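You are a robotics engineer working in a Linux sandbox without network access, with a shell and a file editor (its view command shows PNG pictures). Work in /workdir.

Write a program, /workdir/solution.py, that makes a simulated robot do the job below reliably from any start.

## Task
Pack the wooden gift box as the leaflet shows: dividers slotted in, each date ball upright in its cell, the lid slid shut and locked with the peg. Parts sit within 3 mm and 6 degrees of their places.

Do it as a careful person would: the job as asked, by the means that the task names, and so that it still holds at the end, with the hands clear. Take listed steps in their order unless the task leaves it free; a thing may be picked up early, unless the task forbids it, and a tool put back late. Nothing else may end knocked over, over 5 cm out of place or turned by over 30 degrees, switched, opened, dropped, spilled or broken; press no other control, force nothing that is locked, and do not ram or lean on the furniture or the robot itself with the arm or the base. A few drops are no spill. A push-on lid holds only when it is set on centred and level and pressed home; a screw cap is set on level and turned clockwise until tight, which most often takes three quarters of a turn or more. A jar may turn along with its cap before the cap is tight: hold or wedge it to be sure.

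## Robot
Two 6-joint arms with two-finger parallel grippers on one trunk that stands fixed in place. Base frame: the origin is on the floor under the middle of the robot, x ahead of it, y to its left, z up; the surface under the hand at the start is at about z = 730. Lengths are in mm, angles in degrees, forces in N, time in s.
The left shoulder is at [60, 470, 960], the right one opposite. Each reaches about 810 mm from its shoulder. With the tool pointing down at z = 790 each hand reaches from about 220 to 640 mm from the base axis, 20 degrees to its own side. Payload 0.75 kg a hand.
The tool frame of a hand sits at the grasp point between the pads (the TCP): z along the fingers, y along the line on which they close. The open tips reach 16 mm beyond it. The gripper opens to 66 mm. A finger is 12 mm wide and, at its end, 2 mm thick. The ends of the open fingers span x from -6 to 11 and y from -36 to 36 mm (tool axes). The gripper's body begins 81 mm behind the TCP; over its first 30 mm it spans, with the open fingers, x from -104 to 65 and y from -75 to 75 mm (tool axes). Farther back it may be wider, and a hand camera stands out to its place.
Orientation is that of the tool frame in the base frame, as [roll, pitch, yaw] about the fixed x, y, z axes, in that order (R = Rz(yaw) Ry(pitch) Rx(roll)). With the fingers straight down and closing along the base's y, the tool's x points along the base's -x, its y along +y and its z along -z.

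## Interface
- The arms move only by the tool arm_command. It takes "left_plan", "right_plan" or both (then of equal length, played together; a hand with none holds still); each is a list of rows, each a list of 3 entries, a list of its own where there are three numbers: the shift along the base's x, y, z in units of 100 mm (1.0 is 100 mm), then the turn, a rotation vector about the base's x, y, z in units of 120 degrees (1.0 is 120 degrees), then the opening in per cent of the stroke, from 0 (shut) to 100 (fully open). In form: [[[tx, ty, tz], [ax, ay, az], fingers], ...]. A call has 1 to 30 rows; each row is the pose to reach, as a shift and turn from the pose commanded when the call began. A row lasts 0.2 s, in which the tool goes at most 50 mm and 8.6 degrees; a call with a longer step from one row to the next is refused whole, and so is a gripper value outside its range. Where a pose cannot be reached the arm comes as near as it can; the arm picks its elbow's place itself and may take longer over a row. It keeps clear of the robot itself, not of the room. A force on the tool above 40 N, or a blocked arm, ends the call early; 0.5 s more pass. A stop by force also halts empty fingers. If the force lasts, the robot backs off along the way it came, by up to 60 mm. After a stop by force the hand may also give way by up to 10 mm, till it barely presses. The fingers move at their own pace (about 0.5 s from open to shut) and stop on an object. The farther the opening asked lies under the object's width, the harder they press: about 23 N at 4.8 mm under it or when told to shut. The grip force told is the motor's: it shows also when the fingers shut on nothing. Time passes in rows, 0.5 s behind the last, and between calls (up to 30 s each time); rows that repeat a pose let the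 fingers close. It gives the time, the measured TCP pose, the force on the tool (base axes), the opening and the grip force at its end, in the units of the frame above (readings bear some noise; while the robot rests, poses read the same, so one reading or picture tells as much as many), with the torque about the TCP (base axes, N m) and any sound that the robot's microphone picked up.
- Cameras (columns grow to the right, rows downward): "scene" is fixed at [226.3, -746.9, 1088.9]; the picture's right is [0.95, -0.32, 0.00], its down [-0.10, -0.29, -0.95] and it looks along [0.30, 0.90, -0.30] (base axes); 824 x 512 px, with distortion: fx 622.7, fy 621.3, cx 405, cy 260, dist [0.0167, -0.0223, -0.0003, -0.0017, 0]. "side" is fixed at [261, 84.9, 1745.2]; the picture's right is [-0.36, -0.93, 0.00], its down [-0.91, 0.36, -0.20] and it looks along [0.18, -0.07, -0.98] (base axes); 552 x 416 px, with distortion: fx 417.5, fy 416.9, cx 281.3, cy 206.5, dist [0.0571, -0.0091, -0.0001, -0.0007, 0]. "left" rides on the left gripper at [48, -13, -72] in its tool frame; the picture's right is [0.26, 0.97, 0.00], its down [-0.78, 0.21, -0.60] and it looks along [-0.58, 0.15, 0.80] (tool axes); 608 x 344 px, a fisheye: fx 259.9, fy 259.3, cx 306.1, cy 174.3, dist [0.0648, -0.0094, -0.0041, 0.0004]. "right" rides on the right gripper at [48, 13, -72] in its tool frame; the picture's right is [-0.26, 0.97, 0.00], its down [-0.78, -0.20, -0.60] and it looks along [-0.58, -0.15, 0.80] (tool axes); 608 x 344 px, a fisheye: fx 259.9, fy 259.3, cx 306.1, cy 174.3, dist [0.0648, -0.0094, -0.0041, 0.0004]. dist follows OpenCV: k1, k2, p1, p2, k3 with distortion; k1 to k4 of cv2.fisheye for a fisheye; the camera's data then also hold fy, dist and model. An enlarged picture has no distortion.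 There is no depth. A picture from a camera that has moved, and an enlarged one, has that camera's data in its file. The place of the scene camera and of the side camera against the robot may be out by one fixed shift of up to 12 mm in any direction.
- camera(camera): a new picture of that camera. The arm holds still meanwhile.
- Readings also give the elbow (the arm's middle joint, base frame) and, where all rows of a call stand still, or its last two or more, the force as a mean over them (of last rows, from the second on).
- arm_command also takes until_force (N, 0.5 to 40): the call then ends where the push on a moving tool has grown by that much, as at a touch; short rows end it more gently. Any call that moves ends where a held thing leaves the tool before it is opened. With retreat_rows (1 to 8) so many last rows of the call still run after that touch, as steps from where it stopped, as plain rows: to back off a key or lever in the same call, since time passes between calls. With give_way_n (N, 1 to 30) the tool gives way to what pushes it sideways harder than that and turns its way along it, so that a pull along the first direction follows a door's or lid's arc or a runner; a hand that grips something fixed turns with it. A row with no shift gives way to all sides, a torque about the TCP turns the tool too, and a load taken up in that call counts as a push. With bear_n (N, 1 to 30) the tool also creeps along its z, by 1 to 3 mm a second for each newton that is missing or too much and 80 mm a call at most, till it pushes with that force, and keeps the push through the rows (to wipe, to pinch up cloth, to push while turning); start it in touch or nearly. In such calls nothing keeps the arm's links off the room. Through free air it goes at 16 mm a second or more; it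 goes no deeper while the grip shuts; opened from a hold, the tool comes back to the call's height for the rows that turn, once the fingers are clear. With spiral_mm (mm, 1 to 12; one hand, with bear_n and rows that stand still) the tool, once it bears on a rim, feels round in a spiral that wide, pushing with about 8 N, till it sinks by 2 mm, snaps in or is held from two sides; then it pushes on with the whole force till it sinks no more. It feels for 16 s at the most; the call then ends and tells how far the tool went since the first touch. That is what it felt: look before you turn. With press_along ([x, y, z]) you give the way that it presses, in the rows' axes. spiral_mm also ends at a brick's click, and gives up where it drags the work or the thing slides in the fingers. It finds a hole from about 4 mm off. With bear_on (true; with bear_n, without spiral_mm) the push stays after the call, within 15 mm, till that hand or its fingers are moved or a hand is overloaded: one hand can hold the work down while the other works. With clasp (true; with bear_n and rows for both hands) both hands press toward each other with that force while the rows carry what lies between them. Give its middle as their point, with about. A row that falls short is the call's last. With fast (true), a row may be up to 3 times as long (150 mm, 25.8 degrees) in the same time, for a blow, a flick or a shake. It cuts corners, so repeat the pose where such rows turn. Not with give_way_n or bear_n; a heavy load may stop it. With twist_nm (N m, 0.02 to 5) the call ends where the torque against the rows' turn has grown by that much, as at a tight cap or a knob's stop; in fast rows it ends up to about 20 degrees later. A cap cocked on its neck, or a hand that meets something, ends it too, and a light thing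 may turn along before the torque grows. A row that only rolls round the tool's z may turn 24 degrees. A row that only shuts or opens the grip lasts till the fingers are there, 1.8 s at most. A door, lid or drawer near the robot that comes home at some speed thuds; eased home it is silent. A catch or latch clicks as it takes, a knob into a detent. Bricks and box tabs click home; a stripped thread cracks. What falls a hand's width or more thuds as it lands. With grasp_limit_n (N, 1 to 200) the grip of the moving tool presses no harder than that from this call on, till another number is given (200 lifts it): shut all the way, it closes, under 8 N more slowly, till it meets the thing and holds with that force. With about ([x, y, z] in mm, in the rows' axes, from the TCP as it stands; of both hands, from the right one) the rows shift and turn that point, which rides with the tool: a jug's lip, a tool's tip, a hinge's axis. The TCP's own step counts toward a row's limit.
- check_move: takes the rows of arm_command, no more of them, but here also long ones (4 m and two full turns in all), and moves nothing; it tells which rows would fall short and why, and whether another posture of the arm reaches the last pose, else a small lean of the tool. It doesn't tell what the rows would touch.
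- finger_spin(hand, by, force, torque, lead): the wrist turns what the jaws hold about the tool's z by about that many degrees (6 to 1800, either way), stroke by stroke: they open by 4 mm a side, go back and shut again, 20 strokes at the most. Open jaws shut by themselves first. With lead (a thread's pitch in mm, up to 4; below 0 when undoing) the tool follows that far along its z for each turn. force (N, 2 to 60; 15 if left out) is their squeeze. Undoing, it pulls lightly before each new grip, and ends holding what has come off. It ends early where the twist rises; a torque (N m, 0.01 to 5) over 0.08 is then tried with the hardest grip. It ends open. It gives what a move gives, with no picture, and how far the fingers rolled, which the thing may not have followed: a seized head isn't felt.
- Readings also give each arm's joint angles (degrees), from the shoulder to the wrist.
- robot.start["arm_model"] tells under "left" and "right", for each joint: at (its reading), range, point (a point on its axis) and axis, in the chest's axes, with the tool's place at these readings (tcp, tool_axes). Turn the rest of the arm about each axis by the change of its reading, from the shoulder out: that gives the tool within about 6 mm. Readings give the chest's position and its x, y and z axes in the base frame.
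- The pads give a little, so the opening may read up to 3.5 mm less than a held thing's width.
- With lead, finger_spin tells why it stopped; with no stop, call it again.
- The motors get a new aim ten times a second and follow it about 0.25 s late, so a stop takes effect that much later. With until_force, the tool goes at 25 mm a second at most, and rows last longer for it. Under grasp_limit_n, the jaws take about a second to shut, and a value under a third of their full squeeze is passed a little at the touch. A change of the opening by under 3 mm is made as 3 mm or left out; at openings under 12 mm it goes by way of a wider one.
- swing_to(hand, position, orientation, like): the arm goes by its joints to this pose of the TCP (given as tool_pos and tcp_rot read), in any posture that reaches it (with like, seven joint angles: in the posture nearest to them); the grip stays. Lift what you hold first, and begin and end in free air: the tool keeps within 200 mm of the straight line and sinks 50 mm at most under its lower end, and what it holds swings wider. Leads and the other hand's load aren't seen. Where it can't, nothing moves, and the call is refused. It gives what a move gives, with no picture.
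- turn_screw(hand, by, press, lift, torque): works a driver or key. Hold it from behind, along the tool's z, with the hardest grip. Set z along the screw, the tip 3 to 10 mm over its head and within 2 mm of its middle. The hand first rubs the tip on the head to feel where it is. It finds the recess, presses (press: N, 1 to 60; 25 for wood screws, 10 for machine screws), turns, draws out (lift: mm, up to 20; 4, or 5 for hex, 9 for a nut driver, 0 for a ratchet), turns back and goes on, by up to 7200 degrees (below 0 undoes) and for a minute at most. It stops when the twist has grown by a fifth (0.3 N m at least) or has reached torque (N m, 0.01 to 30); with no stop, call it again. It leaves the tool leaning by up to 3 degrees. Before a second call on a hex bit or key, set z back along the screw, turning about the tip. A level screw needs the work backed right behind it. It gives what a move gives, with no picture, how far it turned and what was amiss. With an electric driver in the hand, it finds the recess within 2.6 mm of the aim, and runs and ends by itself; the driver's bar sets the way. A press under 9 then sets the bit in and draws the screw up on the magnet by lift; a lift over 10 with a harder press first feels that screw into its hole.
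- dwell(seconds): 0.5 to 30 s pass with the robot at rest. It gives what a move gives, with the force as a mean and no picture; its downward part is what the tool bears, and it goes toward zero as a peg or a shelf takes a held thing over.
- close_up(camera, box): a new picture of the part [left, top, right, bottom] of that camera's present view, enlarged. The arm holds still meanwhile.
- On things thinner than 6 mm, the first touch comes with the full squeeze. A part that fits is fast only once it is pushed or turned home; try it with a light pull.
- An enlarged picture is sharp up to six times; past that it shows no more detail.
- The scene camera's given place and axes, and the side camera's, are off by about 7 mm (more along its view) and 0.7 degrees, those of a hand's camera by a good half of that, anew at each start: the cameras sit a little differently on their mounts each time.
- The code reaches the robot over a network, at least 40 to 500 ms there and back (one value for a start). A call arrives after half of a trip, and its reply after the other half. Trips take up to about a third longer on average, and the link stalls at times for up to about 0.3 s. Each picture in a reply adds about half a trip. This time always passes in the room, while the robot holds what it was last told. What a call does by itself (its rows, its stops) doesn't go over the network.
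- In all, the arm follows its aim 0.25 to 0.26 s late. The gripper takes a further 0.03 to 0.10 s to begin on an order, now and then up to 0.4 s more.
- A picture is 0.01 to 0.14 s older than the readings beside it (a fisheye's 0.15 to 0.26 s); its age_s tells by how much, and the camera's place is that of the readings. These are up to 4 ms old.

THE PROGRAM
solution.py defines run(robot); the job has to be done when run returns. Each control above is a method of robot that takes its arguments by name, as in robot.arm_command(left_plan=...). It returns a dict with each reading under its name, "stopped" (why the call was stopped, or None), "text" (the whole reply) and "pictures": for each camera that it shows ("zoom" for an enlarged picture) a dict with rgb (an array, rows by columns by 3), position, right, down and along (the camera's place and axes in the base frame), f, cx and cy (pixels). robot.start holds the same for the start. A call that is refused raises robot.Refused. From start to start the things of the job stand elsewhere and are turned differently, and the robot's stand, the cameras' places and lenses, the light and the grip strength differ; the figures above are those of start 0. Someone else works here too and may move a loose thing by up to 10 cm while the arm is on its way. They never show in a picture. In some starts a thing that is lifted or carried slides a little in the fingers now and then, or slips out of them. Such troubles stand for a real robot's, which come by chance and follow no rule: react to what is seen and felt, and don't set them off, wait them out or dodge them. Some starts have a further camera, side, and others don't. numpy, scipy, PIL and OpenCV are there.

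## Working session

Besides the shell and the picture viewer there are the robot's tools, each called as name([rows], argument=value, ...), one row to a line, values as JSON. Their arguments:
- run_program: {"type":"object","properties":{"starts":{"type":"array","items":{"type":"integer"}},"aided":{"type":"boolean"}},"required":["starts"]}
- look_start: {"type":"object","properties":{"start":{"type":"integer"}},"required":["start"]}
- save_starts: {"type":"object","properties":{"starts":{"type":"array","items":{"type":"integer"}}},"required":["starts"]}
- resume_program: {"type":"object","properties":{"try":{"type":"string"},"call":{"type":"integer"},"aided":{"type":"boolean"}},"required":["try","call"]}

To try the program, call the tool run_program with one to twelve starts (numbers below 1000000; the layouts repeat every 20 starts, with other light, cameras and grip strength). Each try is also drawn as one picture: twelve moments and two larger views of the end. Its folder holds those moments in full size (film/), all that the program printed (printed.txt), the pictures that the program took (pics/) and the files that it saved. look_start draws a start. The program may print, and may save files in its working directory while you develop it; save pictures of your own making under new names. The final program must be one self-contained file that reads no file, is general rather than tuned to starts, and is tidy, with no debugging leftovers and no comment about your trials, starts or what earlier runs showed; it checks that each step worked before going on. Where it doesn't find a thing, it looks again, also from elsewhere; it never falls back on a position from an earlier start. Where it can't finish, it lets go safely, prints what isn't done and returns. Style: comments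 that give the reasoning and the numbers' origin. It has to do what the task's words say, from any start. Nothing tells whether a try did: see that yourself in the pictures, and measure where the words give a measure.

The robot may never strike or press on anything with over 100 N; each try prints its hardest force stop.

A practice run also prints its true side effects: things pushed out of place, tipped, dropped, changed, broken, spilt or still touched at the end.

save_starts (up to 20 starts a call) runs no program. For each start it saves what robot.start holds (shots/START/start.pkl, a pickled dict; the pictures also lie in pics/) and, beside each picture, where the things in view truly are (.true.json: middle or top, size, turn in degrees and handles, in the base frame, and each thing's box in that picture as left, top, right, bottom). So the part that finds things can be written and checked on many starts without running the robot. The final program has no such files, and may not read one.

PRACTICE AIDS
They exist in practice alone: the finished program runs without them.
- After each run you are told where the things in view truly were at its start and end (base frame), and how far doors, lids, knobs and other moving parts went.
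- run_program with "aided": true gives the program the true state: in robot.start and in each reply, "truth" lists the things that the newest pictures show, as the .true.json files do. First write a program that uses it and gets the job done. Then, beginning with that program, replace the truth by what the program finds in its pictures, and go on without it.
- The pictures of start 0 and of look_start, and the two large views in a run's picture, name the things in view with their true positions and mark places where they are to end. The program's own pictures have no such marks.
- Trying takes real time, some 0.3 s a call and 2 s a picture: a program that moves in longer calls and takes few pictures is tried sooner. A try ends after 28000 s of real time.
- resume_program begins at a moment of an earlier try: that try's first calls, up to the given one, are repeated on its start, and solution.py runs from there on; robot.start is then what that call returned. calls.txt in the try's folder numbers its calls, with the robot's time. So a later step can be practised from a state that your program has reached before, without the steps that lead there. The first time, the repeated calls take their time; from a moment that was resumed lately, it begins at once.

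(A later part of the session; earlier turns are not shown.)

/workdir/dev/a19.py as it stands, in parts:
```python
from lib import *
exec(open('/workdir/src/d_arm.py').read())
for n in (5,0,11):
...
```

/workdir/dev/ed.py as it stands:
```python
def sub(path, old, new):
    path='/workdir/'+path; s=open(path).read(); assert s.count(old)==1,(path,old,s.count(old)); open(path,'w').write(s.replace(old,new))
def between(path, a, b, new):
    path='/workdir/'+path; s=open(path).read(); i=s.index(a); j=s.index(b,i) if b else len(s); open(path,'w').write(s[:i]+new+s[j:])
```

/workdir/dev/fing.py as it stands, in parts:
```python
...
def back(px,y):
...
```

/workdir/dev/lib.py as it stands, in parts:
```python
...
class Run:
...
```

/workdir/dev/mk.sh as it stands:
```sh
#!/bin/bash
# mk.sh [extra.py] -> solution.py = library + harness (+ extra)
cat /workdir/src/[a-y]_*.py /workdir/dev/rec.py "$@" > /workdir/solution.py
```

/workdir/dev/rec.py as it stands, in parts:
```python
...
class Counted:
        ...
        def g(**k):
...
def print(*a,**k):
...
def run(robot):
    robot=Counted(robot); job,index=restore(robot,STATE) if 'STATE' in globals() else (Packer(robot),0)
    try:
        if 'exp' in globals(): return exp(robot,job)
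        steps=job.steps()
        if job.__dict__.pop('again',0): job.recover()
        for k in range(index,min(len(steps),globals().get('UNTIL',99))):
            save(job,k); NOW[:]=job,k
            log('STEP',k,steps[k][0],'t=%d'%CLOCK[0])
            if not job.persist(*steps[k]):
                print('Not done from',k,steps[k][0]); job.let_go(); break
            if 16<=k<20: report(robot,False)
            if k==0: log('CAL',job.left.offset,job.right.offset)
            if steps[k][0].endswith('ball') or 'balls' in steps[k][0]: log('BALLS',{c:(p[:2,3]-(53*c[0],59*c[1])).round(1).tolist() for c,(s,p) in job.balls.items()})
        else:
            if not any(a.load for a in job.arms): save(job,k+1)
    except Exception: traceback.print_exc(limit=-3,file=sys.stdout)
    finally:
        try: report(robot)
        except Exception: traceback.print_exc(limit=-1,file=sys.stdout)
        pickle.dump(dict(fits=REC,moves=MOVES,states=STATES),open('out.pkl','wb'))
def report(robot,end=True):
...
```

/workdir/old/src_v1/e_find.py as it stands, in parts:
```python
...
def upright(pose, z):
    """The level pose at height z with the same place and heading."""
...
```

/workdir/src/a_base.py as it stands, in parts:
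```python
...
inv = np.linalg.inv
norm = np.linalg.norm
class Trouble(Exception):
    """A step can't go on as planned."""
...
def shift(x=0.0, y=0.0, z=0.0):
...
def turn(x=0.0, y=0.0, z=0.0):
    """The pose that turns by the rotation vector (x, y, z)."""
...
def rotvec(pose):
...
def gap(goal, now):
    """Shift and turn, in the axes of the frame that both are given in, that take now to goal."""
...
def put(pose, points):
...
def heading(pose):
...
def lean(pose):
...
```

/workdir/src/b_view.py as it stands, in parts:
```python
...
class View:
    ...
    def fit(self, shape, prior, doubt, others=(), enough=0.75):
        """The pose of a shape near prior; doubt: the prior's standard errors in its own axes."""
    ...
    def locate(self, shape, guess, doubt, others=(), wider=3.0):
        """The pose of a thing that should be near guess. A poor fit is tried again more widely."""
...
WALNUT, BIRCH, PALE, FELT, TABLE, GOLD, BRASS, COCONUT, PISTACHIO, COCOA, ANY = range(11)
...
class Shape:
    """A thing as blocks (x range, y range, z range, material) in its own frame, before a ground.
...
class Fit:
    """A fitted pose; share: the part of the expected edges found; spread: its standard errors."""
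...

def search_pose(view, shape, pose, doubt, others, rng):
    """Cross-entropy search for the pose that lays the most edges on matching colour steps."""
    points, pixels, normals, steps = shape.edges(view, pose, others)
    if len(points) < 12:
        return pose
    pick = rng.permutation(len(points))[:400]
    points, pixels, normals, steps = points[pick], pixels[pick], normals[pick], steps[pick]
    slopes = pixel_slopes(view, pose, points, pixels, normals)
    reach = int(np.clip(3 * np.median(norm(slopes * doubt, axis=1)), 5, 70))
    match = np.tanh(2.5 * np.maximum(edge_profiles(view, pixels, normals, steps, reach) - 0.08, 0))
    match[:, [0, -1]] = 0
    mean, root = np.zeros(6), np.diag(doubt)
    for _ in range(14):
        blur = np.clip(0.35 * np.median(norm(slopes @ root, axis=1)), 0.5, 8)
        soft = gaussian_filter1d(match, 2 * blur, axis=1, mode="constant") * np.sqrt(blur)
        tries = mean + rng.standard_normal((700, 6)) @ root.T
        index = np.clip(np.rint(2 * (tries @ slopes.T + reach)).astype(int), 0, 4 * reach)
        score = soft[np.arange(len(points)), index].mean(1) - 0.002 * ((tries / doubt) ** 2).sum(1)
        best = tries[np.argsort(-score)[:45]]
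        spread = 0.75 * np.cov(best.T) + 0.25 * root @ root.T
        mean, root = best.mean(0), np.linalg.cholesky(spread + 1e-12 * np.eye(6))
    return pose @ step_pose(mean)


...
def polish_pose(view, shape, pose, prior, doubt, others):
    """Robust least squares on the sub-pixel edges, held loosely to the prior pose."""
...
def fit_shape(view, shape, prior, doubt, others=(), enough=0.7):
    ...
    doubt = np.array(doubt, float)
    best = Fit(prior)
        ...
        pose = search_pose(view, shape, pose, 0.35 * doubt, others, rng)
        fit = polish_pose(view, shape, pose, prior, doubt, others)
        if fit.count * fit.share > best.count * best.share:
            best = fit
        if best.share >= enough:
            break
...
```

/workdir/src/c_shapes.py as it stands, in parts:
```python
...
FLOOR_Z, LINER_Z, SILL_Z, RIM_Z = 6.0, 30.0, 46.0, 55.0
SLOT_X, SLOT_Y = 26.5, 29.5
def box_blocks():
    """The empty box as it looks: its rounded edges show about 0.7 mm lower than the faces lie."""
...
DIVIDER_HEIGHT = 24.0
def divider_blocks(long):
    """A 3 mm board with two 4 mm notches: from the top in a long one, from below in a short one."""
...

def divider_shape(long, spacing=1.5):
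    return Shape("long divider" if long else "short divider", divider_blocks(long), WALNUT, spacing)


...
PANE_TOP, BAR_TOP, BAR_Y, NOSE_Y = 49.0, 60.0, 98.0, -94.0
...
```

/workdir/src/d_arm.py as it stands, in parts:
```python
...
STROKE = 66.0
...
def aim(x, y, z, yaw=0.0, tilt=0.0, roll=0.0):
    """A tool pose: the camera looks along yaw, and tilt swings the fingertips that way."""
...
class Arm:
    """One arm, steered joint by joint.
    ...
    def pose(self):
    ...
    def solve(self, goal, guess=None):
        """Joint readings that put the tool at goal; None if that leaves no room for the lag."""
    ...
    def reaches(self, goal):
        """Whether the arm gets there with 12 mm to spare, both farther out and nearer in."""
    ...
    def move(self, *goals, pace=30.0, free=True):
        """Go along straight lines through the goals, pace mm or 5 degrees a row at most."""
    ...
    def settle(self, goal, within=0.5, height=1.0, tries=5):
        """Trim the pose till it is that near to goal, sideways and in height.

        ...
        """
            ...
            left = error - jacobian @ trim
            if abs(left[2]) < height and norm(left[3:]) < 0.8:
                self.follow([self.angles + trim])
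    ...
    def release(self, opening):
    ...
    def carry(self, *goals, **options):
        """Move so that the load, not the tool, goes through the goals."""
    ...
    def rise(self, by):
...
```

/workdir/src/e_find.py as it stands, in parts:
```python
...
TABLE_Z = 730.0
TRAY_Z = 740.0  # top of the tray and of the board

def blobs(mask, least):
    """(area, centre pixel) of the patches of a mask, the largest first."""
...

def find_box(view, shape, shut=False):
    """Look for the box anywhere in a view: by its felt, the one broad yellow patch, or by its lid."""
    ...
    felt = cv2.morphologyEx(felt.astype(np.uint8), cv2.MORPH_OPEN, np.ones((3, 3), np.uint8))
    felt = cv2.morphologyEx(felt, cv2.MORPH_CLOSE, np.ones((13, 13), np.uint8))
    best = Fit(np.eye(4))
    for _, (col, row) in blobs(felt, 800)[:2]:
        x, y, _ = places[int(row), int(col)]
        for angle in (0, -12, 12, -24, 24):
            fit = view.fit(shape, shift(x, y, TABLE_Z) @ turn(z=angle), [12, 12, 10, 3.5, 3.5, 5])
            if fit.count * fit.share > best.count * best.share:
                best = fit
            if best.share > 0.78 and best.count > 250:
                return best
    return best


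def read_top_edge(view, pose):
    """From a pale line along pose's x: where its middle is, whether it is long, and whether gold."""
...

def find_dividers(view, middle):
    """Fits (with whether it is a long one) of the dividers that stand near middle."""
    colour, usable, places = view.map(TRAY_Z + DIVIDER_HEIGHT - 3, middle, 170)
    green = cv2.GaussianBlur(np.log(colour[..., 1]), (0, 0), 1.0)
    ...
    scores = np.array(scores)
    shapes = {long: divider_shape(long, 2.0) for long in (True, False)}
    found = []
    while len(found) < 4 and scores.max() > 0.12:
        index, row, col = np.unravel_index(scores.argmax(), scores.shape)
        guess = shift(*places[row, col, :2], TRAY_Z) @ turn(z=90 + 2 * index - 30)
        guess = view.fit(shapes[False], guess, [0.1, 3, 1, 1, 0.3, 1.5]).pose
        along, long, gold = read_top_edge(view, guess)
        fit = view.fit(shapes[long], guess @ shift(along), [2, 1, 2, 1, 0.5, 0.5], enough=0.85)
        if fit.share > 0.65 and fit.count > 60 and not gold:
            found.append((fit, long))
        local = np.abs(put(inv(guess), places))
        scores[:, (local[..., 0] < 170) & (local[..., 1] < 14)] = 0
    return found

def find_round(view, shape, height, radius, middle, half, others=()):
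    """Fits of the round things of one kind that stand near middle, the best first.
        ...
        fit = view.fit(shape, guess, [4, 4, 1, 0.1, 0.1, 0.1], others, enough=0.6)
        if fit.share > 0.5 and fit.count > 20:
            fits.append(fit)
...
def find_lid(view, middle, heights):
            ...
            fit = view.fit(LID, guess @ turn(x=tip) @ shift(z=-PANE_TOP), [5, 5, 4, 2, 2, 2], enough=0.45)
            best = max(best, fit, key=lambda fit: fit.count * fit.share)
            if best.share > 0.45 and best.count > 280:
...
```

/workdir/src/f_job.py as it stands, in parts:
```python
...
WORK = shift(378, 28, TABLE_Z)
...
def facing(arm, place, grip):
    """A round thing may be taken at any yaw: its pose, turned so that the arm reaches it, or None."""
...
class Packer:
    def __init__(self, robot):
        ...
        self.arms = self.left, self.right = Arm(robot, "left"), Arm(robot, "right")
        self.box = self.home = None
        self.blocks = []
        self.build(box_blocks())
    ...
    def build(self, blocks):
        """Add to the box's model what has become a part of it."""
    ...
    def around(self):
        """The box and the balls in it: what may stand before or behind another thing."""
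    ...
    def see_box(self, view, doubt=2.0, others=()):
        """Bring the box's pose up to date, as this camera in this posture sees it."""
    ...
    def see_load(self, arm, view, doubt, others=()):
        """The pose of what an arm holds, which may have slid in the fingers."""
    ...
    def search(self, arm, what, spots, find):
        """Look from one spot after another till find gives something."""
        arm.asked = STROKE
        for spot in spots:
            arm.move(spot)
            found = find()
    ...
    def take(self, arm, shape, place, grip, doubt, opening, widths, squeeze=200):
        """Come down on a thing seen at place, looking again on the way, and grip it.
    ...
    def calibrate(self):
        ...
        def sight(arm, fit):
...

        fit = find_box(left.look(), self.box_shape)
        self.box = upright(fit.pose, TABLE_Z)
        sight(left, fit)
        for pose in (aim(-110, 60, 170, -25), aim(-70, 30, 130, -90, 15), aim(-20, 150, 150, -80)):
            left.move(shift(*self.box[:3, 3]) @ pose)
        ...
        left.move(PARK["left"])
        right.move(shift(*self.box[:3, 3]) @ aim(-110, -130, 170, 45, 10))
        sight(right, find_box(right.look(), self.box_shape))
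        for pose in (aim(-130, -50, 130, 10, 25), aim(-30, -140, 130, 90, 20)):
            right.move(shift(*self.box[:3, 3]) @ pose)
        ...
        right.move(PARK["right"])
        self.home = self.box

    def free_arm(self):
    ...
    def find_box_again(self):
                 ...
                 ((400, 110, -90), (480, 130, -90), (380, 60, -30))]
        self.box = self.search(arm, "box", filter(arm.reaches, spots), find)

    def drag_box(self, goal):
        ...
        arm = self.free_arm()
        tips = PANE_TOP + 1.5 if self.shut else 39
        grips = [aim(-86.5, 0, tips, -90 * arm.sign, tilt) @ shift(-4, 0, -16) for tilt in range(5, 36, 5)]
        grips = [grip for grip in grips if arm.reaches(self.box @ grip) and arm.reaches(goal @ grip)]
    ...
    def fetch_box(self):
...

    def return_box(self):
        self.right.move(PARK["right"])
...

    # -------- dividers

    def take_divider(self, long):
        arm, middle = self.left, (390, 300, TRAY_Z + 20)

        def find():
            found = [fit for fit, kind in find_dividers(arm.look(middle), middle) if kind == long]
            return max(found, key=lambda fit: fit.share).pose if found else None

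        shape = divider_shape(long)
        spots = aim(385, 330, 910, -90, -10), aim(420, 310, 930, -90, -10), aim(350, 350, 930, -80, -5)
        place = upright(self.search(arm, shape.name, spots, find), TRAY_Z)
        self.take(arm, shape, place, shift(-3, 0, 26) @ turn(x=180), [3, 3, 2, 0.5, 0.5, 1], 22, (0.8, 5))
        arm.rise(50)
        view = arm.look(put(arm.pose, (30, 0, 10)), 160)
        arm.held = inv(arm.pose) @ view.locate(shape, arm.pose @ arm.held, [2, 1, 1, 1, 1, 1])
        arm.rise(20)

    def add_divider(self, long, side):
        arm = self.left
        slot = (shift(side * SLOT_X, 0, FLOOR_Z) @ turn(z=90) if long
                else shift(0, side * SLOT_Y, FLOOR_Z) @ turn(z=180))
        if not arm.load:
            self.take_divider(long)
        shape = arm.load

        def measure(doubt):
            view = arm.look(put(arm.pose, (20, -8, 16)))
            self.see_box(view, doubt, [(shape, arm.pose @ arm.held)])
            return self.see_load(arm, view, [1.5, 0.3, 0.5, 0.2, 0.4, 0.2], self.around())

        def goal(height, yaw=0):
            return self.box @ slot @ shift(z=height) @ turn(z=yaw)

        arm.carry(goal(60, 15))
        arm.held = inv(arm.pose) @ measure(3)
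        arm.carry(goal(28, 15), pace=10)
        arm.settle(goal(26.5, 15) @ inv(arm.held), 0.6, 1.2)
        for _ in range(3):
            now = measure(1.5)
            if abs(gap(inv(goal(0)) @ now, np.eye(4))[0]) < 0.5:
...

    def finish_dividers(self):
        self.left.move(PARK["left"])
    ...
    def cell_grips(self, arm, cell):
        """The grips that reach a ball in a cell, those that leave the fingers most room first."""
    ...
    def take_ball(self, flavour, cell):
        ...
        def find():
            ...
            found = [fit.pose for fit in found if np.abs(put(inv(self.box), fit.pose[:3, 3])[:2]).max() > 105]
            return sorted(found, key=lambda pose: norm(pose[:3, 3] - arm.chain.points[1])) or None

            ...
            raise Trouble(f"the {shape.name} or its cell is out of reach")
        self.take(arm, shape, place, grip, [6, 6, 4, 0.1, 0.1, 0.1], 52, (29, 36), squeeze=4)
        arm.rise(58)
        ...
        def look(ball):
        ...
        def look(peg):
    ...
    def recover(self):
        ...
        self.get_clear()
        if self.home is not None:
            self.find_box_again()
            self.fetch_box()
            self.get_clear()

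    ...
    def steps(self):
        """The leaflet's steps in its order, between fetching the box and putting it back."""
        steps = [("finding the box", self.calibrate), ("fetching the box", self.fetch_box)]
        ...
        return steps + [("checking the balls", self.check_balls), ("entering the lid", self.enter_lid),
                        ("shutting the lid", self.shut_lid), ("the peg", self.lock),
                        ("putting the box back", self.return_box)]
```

View /workdir/start0/pics/000_scene.png

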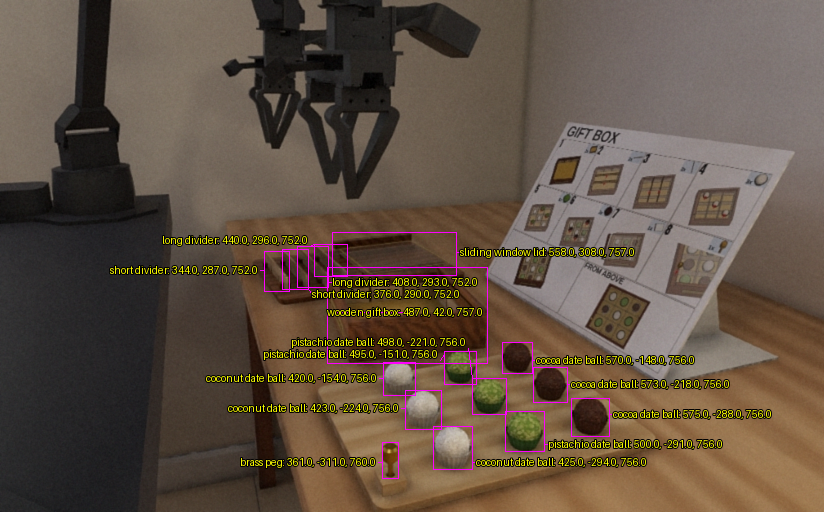

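```bash
cd /workdir/dev && grep -h "find_round<find peg" ../runs/023*/log.txt | awk '$5>0.3{print $5,$6}' | tr '\n' ';'; echo; grep -h "grip left 0 ->" ../runs/023_start{1,2,6,8,11,12}/log.txt | awk '{printf "%s ",$6}'; echo; cat > f1.py <<'E'
from ed import *
# box search by template
between('src/e_find.py','    felt = cv2.morphologyEx(felt, cv2.MORPH_CLOSE','def read_top_edge','''    felt = cv2.morphologyEx(felt, cv2.MORPH_CLOSE, np.ones((13, 13), np.uint8))
    # The felt is about 150 by 170 mm; what a finger hides counts neither for nor against a place.
    score = cv2.blur(np.where(felt, 1.0, -1.0 * usable), (85, 75), borderType=cv2.BORDER_CONSTANT)
    x, y, _ = places[score >= score.max() - 0.02].mean(0)
    best = Fit(np.eye(4))
    for aside, angle in itertools.product((0, -20, 20), (0, -12, 12, -24, 24)):
        guess = shift(x, y + aside, TABLE_Z) @ turn(z=angle)
        best = better(best, view.fit(shape, guess, [12, 12, 10, 3.5, 3.5, 5]))
        if best.share > 0.78 and best.count > 250:
            break
    return best


''')
between('src/e_find.py','def blobs(','def find_box','')
sub('src/e_find.py','''            best = max(best, fit, key=lambda fit: fit.count * fit.share)''','''            best = better(best, fit)''')
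sub('src/b_view.py','''def search_pose(''','''def better(*fits):
    """The fit that finds the most edges while missing the fewest."""
    return max(fits, key=lambda fit: fit.count * fit.share)


def search_pose(''')
sub('src/b_view.py','''        fit = polish_pose(view, shape, pose, prior, doubt, others)
        if fit.count * fit.share > best.count * best.share:
            best = fit
''','''        best = better(best, polish_pose(view, shape, pose, prior, doubt, others))
''')
sub('src/e_find.py','if fit.share > 0.5 and fit.count > 20:','if fit.share > 0.6 and fit.count > 20:')
sub('src/d_arm.py','if abs(left[2]) < height and norm(left[3:]) < 0.8:','if abs(left[2]) < height and norm(left[3:]) < 0.8 and norm(trim) < 3:')
E
python3 f1.py; cat > b3.py <<'E'
from lib import *
B=Shape('box',box_blocks(),fewest=45)
for d in sorted(glob.glob('/workdir/runs/023_*')):
    R=Run(os.path.basename(d)); seen=set()
    for k,f in enumerate(R.fits):
        if f['by'].startswith('find_box<calibrate') and f['md5'] not in seen:
            seen.add(f['md5']); v=R[k]; t=time.time(); g=find_box(v,B); print(d[-7:],k,'%.2f'%g.share,g.count,g.pose[:3,3].round(),'%.1fs'%(time.time()-t))
E
sed -i 's#glob.glob(f./workdir/runs/{name}\*.)\[0\]#sorted(glob.glob(f"/workdir/runs/{name}*"))[0]#' lib.py; python3 b3.py
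```

```text
0.91 78;0.87 75;0.77 64;0.96 70;0.72 63;1.00 70;0.82 67;
9.0 2.0 0.0 2.0 0.0 2.0 0.0 2.0 0.0 31.6 31.6 13.3 8.7 8.8 1.8 0.0 1.8 0.0 2.1 0.0 1.8 0.0 13.5 8.6 8.8 2.4 0.0 2.0 0.0 2.4 0.0 2.4 0.0 32.4 13.6 8.8 8.8 2.1 0.0 2.1 0.0 2.1 0.0 2.1 1.8 0.0 13.3 8.7 8.6 1.8 0.0 2.1 0.0 2.1 0.0 2.1 0.0 32.2 31.7 31.7 13.3 8.6 8.9 2.3 0.0 2.3 0.0 2.3 0.0 2.3 0.0 31.8 31.6 31.9 32.2 14.4 8.6 
_start1 2 0.82 212 [539.  27. 732.] 4.4s
_start1 10 0.95 660 [542.  27. 727.] 0.2s
start10 2 0.73 329 [541.  39. 729.] 5.6s
start10 10 0.94 628 [543.  19. 724.] 0.2s
start11 3 0.88 321 [481.  40. 726.] 0.2s
start11 7 0.88 431 [474.  32. 734.] 0.2s
start12 2 0.85 226 [538.  35. 731.] 4.3s
start12 10 0.88 622 [533.  23. 726.] 0.2s
start13 2 0.91 201 [528.  23. 732.] 3.9s
start13 10 0.88 627 [516.  32. 727.] 0.2s
_start2 2 0.71 353 [510.  38. 736.] 10.2s
_start2 10 0.83 546 [496.  66. 736.] 0.1s
_start4 2 0.86 313 [536.  16. 735.] 0.1s
_start4 9 0.86 319 [533.  13. 735.] 0.1s
_start4 16 0.87 326 [533.  13. 734.] 0.1s
_start4 20 0.91 594 [527.  24. 732.] 0.2s
_start6 2 0.81 478 [502.  54. 723.] 0.9s
_start6 6 0.86 549 [501.  52. 738.] 0.2s
_start7 2 0.72 308 [499.  37. 732.] 9.6s
_start7 10 0.90 602 [490.  41. 724.] 0.2s
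_start8 2 0.78 234 [531.  24. 730.] 4.9s
_start8 10 0.85 540 [534.  25. 730.] 0.2s
```

```bash
cd /workdir/dev && cat > f2.py <<'E'
from ed import *
J='src/f_job.py'
sub('src/e_find.py','''def find_dividers(view, middle):
    """Fits (with whether it is a long one) of the dividers that stand near middle."""
''','''def fit_divider(view, guess):
    """(fit, whether it is a long one) of a divider that stands along guess's x, or None."""
    guess = view.fit(divider_shape(False), guess, [0.1, 3, 1, 1, 0.3, 1.5]).pose
    along, long, gold = read_top_edge(view, guess)
    fit = view.fit(divider_shape(long), guess @ shift(along), [2, 1, 2, 1, 0.5, 0.5], enough=0.85)
    return (fit, long) if fit.share > 0.65 and fit.count > 80 and not gold else None


def find_dividers(view, middle):
    """What fit_divider gives for the dividers that stand near middle."""
''')
between('src/e_find.py','    shapes = {long: divider_shape','def find_round','''    found = []
    while len(found) < 4 and scores.max() > 0.12:
        index, row, col = np.unravel_index(scores.argmax(), scores.shape)
        guess = shift(*places[row, col, :2], TRAY_Z) @ turn(z=90 + 2 * index - 30)
        found += filter(None, [fit_divider(view, guess)])
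        local = np.abs(put(inv(guess), places))
        scores[:, (local[..., 0] < 170) & (local[..., 1] < 14)] = 0
    return found


''')
sub('src/c_shapes.py','''def divider_shape(long, spacing=1.5):
    return Shape("long divider" if long else "short divider", divider_blocks(long), WALNUT, spacing)''','''def divider_shape(long):
    return Shape("long divider" if long else "short divider", divider_blocks(long), WALNUT, spacing=1.5)''')
sub(J,'''        self.box = self.home = None
''','''        self.box = None
        self.calibrated = self.slotted = False
''')
between(J,'        fit = find_box(left.look(), self.box_shape)','        for pose in (aim(-110, 60','''        def find(arm):
            fit = find_box(arm.look(), self.box_shape)
            return fit if fit.share > 0.7 and fit.count > 200 else None

        spots = aim(420, 105, 930, -45), aim(440, 110, 950, 0, -10), aim(470, 170, 930, -90), aim(400, 30, 930, -60)
        fit = self.search(left, "box", spots, partial(find, left))
        self.box = upright(fit.pose, TABLE_Z)
        sight(left, fit)
''')
sub(J,'''        right.move(shift(*self.box[:3, 3]) @ aim(-110, -130, 170, 45, 10))
        sight(right, find_box(right.look(), self.box_shape))
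''','''        spots = (shift(*self.box[:3, 3]) @ aim(-110, y, 170, 45, 10) for y in (-130, -90, -170))
        sight(right, self.search(right, "box", spots, partial(find, right)))
''')
sub(J,'        self.home = self.box\n','        self.calibrated = True\n')
sub(J,'''        for spot in spots:
            arm.move(spot)''','''        for spot in filter(arm.reaches, spots):
            arm.move(spot)''')
sub(J,'self.search(arm, "box", filter(arm.reaches, spots), find)','self.search(arm, "box", spots, find)')
sub(J,'''        tips = PANE_TOP + 1.5 if self.shut else 39
        grips = [aim(-86.5, 0, tips, ''','''        grips = [aim(-86.5, 0, 39, ''')
between(J,'    def return_box(self)','    def finish_dividers','''    # -------- dividers

    def take_divider(self, long):
        arm, shape, middle = self.left, divider_shape(long), (390, 300, TRAY_Z + 20)

        def find():
            found = find_dividers(arm.look(middle), middle)
            # A finger may hide an end or the notches, so the kind is told again from right above.
            for fit, _ in sorted(found, key=lambda one: (one[1] != long, -one[0].count)):
                arm.move(upright(fit.pose, TRAY_Z) @ shift(55, 0, 125) @ turn(x=180))
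                closer = fit_divider(arm.look(put(fit.pose, (20, 0, 24))), fit.pose)
                if closer and closer[1] == long:
                    return closer[0].pose
            return None

        spots = aim(370, 330, 910, -90, -10), aim(420, 310, 930, -90, -10), aim(340, 350, 930, -80, -5)
        place = upright(self.search(arm, shape.name, spots, find), TRAY_Z)
        self.take(arm, shape, place, shift(-3, 0, 26) @ turn(x=180), [1, 3, 2, 0.5, 0.5, 1], 22, (0.8, 5))
        arm.rise(50)
        view = arm.look(put(arm.pose, (30, 0, 10)), 160)
        arm.held = inv(arm.pose) @ view.locate(shape, arm.pose @ arm.held, [2 * long + 0.01, 1, 1, 1, 1, 1])
        arm.rise(20)

    def drop_divider(self, long, slot):
        """Line the divider up just over its slots, and let it drop into them."""
        arm = self.left
        shape = arm.load

        def measure(doubt, slid=1):
            view = arm.look(put(arm.pose, (20, -8, 16)))
            self.see_box(view, doubt, [(shape, arm.pose @ arm.held)])
            # The ends are out of this view; lengthwise only a long one's notches show where it is.
            doubts = [1.5 * long + 0.01, 0.3, 0.5 * slid, 0.2, 0.4 * slid, 0.2]
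            return self.see_load(arm, view, doubts, self.around())

        def goal(height, yaw=0):
            return self.box @ slot @ shift(z=height) @ turn(z=yaw)

        arm.carry(goal(62, 25))
        arm.held = inv(arm.pose) @ measure(3, slid=4)
        arm.settle(goal(58, 25) @ inv(arm.held), 1.5, 3)
        arm.carry(goal(28, 25), pace=10)
        arm.settle(goal(26.5, 25) @ inv(arm.held), 0.6, 1.2, 3)
        for _ in range(3):
            now = measure(1.5)
            error = gap(inv(goal(26.5)) @ now, np.eye(4))
            if error[2] > 3.5 or lean(inv(self.box) @ now) > 4:
                raise Trouble("the divider doesn't go down between the walls")
            if abs(error[0]) < 0.5:
                break
            arm.settle(goal(26.5, 25) @ inv(now) @ arm.pose, 0.3, 1.5, 2)
        arm.move(shift(*now[:3, 3]) @ turn(*rotvec(goal(0))) @ inv(now) @ arm.pose, free=False)
        for _ in range(4):
            for _ in range(6):
                now = measure(1.5)
                # Lengthwise the walls now centre it.
                now = now @ shift(-(inv(goal(0)) @ now)[0, 3])
                error = gap(inv(goal(26)) @ now, np.eye(4))
                if abs(error[1]) + 1.5 * abs(error[5]) < 0.65 and abs(error[2]) < 1.8:
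                    break
                if abs(error[5]) > 6:
                    raise Trouble("the box turns along with the divider")
                arm.settle(goal(26) @ inv(now) @ arm.pose, 0.15, 1.8, 1)
            arm.grip(12)
            arm.grip(0)
            if arm.opening < 0.8:
                break
            arm.rise(2)
        else:
            raise Trouble("the divider doesn't drop into its slots")
        self.slotted = True
        arm.release(12)
        arm.rise(40)

    def seat_divider(self, shape, slot):
        """See that a divider is down at both ends. One that hangs askew is pressed at its high end."""
        arm = self.left
        for deeper in (1, 2, 4, 6, None):
            arm.asked = STROKE
            arm.move(self.box @ aim(-60, 70, 130, -45))
            view = arm.look(put(self.box, (0, 0, 20)), 260)
            home = self.box @ slot
            self.see_box(view, 2, [(shape, home)])
            home = self.box @ slot
            seat = inv(home) @ view.locate(shape, home, [0.5, 0.5, 6, 1, 2, 0.3], self.around())
            ends = put(seat, [(-85, 0, 0), (85, 0, 0)])[:, 2]
            if ends.max() < 2.5:
                return
            if deeper is None:
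                raise Trouble("the divider isn't home")
            spot = put(slot, (55 * np.sign(ends[1] - ends[0]), 0, DIVIDER_HEIGHT))
            pushers = (aim(*spot, heading(slot) - 90 - 180 * (heading(slot) > 135), tilt, roll) @ shift(-4, 0, -16)
                       for tilt, roll in ((0, 0), (10, -10), (15, -20), (20, -25)))
            pusher = next(pusher for pusher in pushers if arm.reaches(self.box @ pusher))
            arm.asked = 0
            arm.move(self.box @ shift(z=45) @ pusher)
            self.see_box(arm.look(put(arm.pose, (20, 0, 16))), 3, [(shape, home @ seat)])
            arm.settle(self.box @ shift(z=ends.max() + 6) @ pusher, 1, 3)
            arm.move(self.box @ shift(z=-deeper) @ pusher, pace=4, free=False)
            arm.rise(50)

    def add_divider(self, long, side):
        slot = (shift(side * SLOT_X, 0, FLOOR_Z) @ turn(z=90) if long
                else shift(0, side * SLOT_Y, FLOOR_Z) @ turn(z=180))
        if not self.slotted:
            if not self.left.load:
                self.take_divider(long)
            self.drop_divider(long, slot)
        self.seat_divider(divider_shape(long), slot)
        self.slotted = False
        # Like the liners, it looks a little lower than it is.
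        self.build([(*put(slot, np.array(block[:3]).T).round(3).clip(max=(99, 99, 29.6)).T, BIRCH)
                    for block in divider_blocks(long)])

''')
sub(J,'''            home = self.box @ slot
            self.see_box(view, 2, [(shape, home)])
''','''            self.see_box(view, 2, [(shape, self.box @ slot)])
''')
sub(J,'heading(slot) - 90 - 180 * (heading(slot) > 135)','-90 * (slot[1, 3] != 0)')
between(J,'            return sorted(found, key=lambda pose: norm(pose[:3, 3] - arm.chain.points[1])) or None','        self.take(arm, shape, place, grip, [6, 6, 4','''            found.sort(key=lambda pose: norm(pose[:3, 3] - arm.chain.points[1]))
            plans = ((facing(arm, ball, grip), grip) for grip in self.cell_grips(arm, cell) for ball in found)
            return next((plan for plan in plans if plan[0] is not None), None) if found else None

        spots = [aim(x, y, 895, yaw) for x, y, yaw in
                 ((450, -215, 10), (520, -215, 10), (430, -150, 10), (430, -310, 20), (540, -290, 20), (340, -230, 10))]
        place, grip = self.search(arm, shape.name, spots, find)
''')
sub(J,'''        if self.home is not None:
            self.find_box_again()
            self.fetch_box()
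''','''        if self.calibrated:
            self.find_box_again()
            if not self.shut:
                self.fetch_box()
''')
sub(J,'''("the peg", self.lock),
                        ("putting the box back", self.return_box)]''','''("the peg", self.lock)]''')
sub(J,'between fetching the box and putting it back.','after fetching the box.')
E
python3 f2.py && cat > b4.py <<'E'
from lib import *
st=pickle.load(open('/workdir/shots/4/start.pkl','rb'))
class R: start=st
L,Rr=Arm(R,'left'),Arm(R,'right')
for p in (aim(420, 105, 930, -45), aim(440, 110, 950, 0, -10), aim(470, 170, 930, -90), aim(400, 30, 930, -60),aim(370, 330, 910, -90, -10), aim(420, 310, 930, -90, -10), aim(340, 350, 930, -80, -5),aim(330,400,865,-90),aim(330,400,865,-70),aim(460,330,865,-110)): print(L.reaches(p),end=' ')
print()
for x, y, yaw in ((450, -215, 10), (520, -215, 10), (430, -150, 10), (430, -310, 20), (540, -290, 20), (340, -230, 10)): print(Rr.reaches(aim(x,y,895,yaw)),end=' ')
for p in (aim(370, -300, 890, 10), aim(420, -250, 880, 10), aim(330, -340, 880, 30)): print(Rr.reaches(p),end=' ')
for x, y, z in ((510, 370, 910), (400, 290, 930), (450, 360, 930), (560, 400, 920)): print(L.reaches(aim(x,y,z,-90)),end=' ')
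print()
for bx in ((539,18),(474,79),(539,79),(474,18)): print([Rr.reaches(shift(*bx,730)@aim(-110,y,170,45,10)) for y in (-130,-90,-170)])
for long,side in ((True, 1), (True, -1), (False, -1), (False, 1)):
    slot = (shift(side * SLOT_X, 0, FLOOR_Z) @ turn(z=90) if long else shift(0, side * SLOT_Y, FLOOR_Z) @ turn(z=180))
    for d in ((0,0),(16,-11)):
      B=shift(*d)@WORK
      print(long,side,[[L.reaches(B@aim(*put(slot,(e,0,24)),-90*(slot[1,3]!=0),t,r)@shift(-4,0,-16)) for t,r in ((0, 0), (10, -10), (15, -20), (20, -25))] for e in (-55,55)],[L.solve(B@slot@shift(z=26)@turn(z=y)@shift(-3,0,26)@turn(x=180)) is not None for y in (0,25)])
E
python3 b4.py
```

```text
True True True True True True True True True True 
True True True True True True True True True True True True True 
[True, True, True]
[True, True, True]
[True, True, True]
[True, True, True]
True 1 [[False, True, True, True], [True, True, True, False]] [True, True]
True 1 [[False, True, True, True], [True, True, True, False]] [True, True]
True -1 [[True, True, True, True], [True, True, False, False]] [True, True]
True -1 [[False, True, True, True], [True, True, True, False]] [True, True]
False -1 [[False, False, False, False], [True, True, True, True]] [True, True]
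False -1 [[False, False, False, False], [True, True, True, True]] [True, True]
False 1 [[True, True, True, False], [True, True, True, True]] [True, True]
False 1 [[True, True, False, False], [True, True, True, True]] [True, True]
```

```bash
cd /workdir/dev && python3 - <<'E'
from ed import *
sub('src/f_job.py','for tilt, roll in ((0, 0), (10, -10), (15, -20), (20, -25)))','for roll in (0, -12, 12, -24) for tilt in (0, 12, 24))')
sub('dev/rec.py','if 16<=k<20: report(robot,False)','if 16<=k<17: report(robot,False)')
E
sed -i 's/for t,r in ((0, 0), (10, -10), (15, -20), (20, -25))\]/for r in (0,-12,12,-24) for t in (0,12,24)].index(True)/' b4.py; python3 b4.py | tail -8; ./mk.sh; python3 -m py_compile ../solution.py
```

```text
True 1 [1, 0] [True, True]
True 1 [2, 0] [True, True]
True -1 [0, 0] [True, True]
True -1 [1, 0] [True, True]
False -1 [1, 0] [True, True]
False -1 [2, 0] [True, True]
False 1 [0, 0] [True, True]
False 1 [0, 0] [True, True]
```

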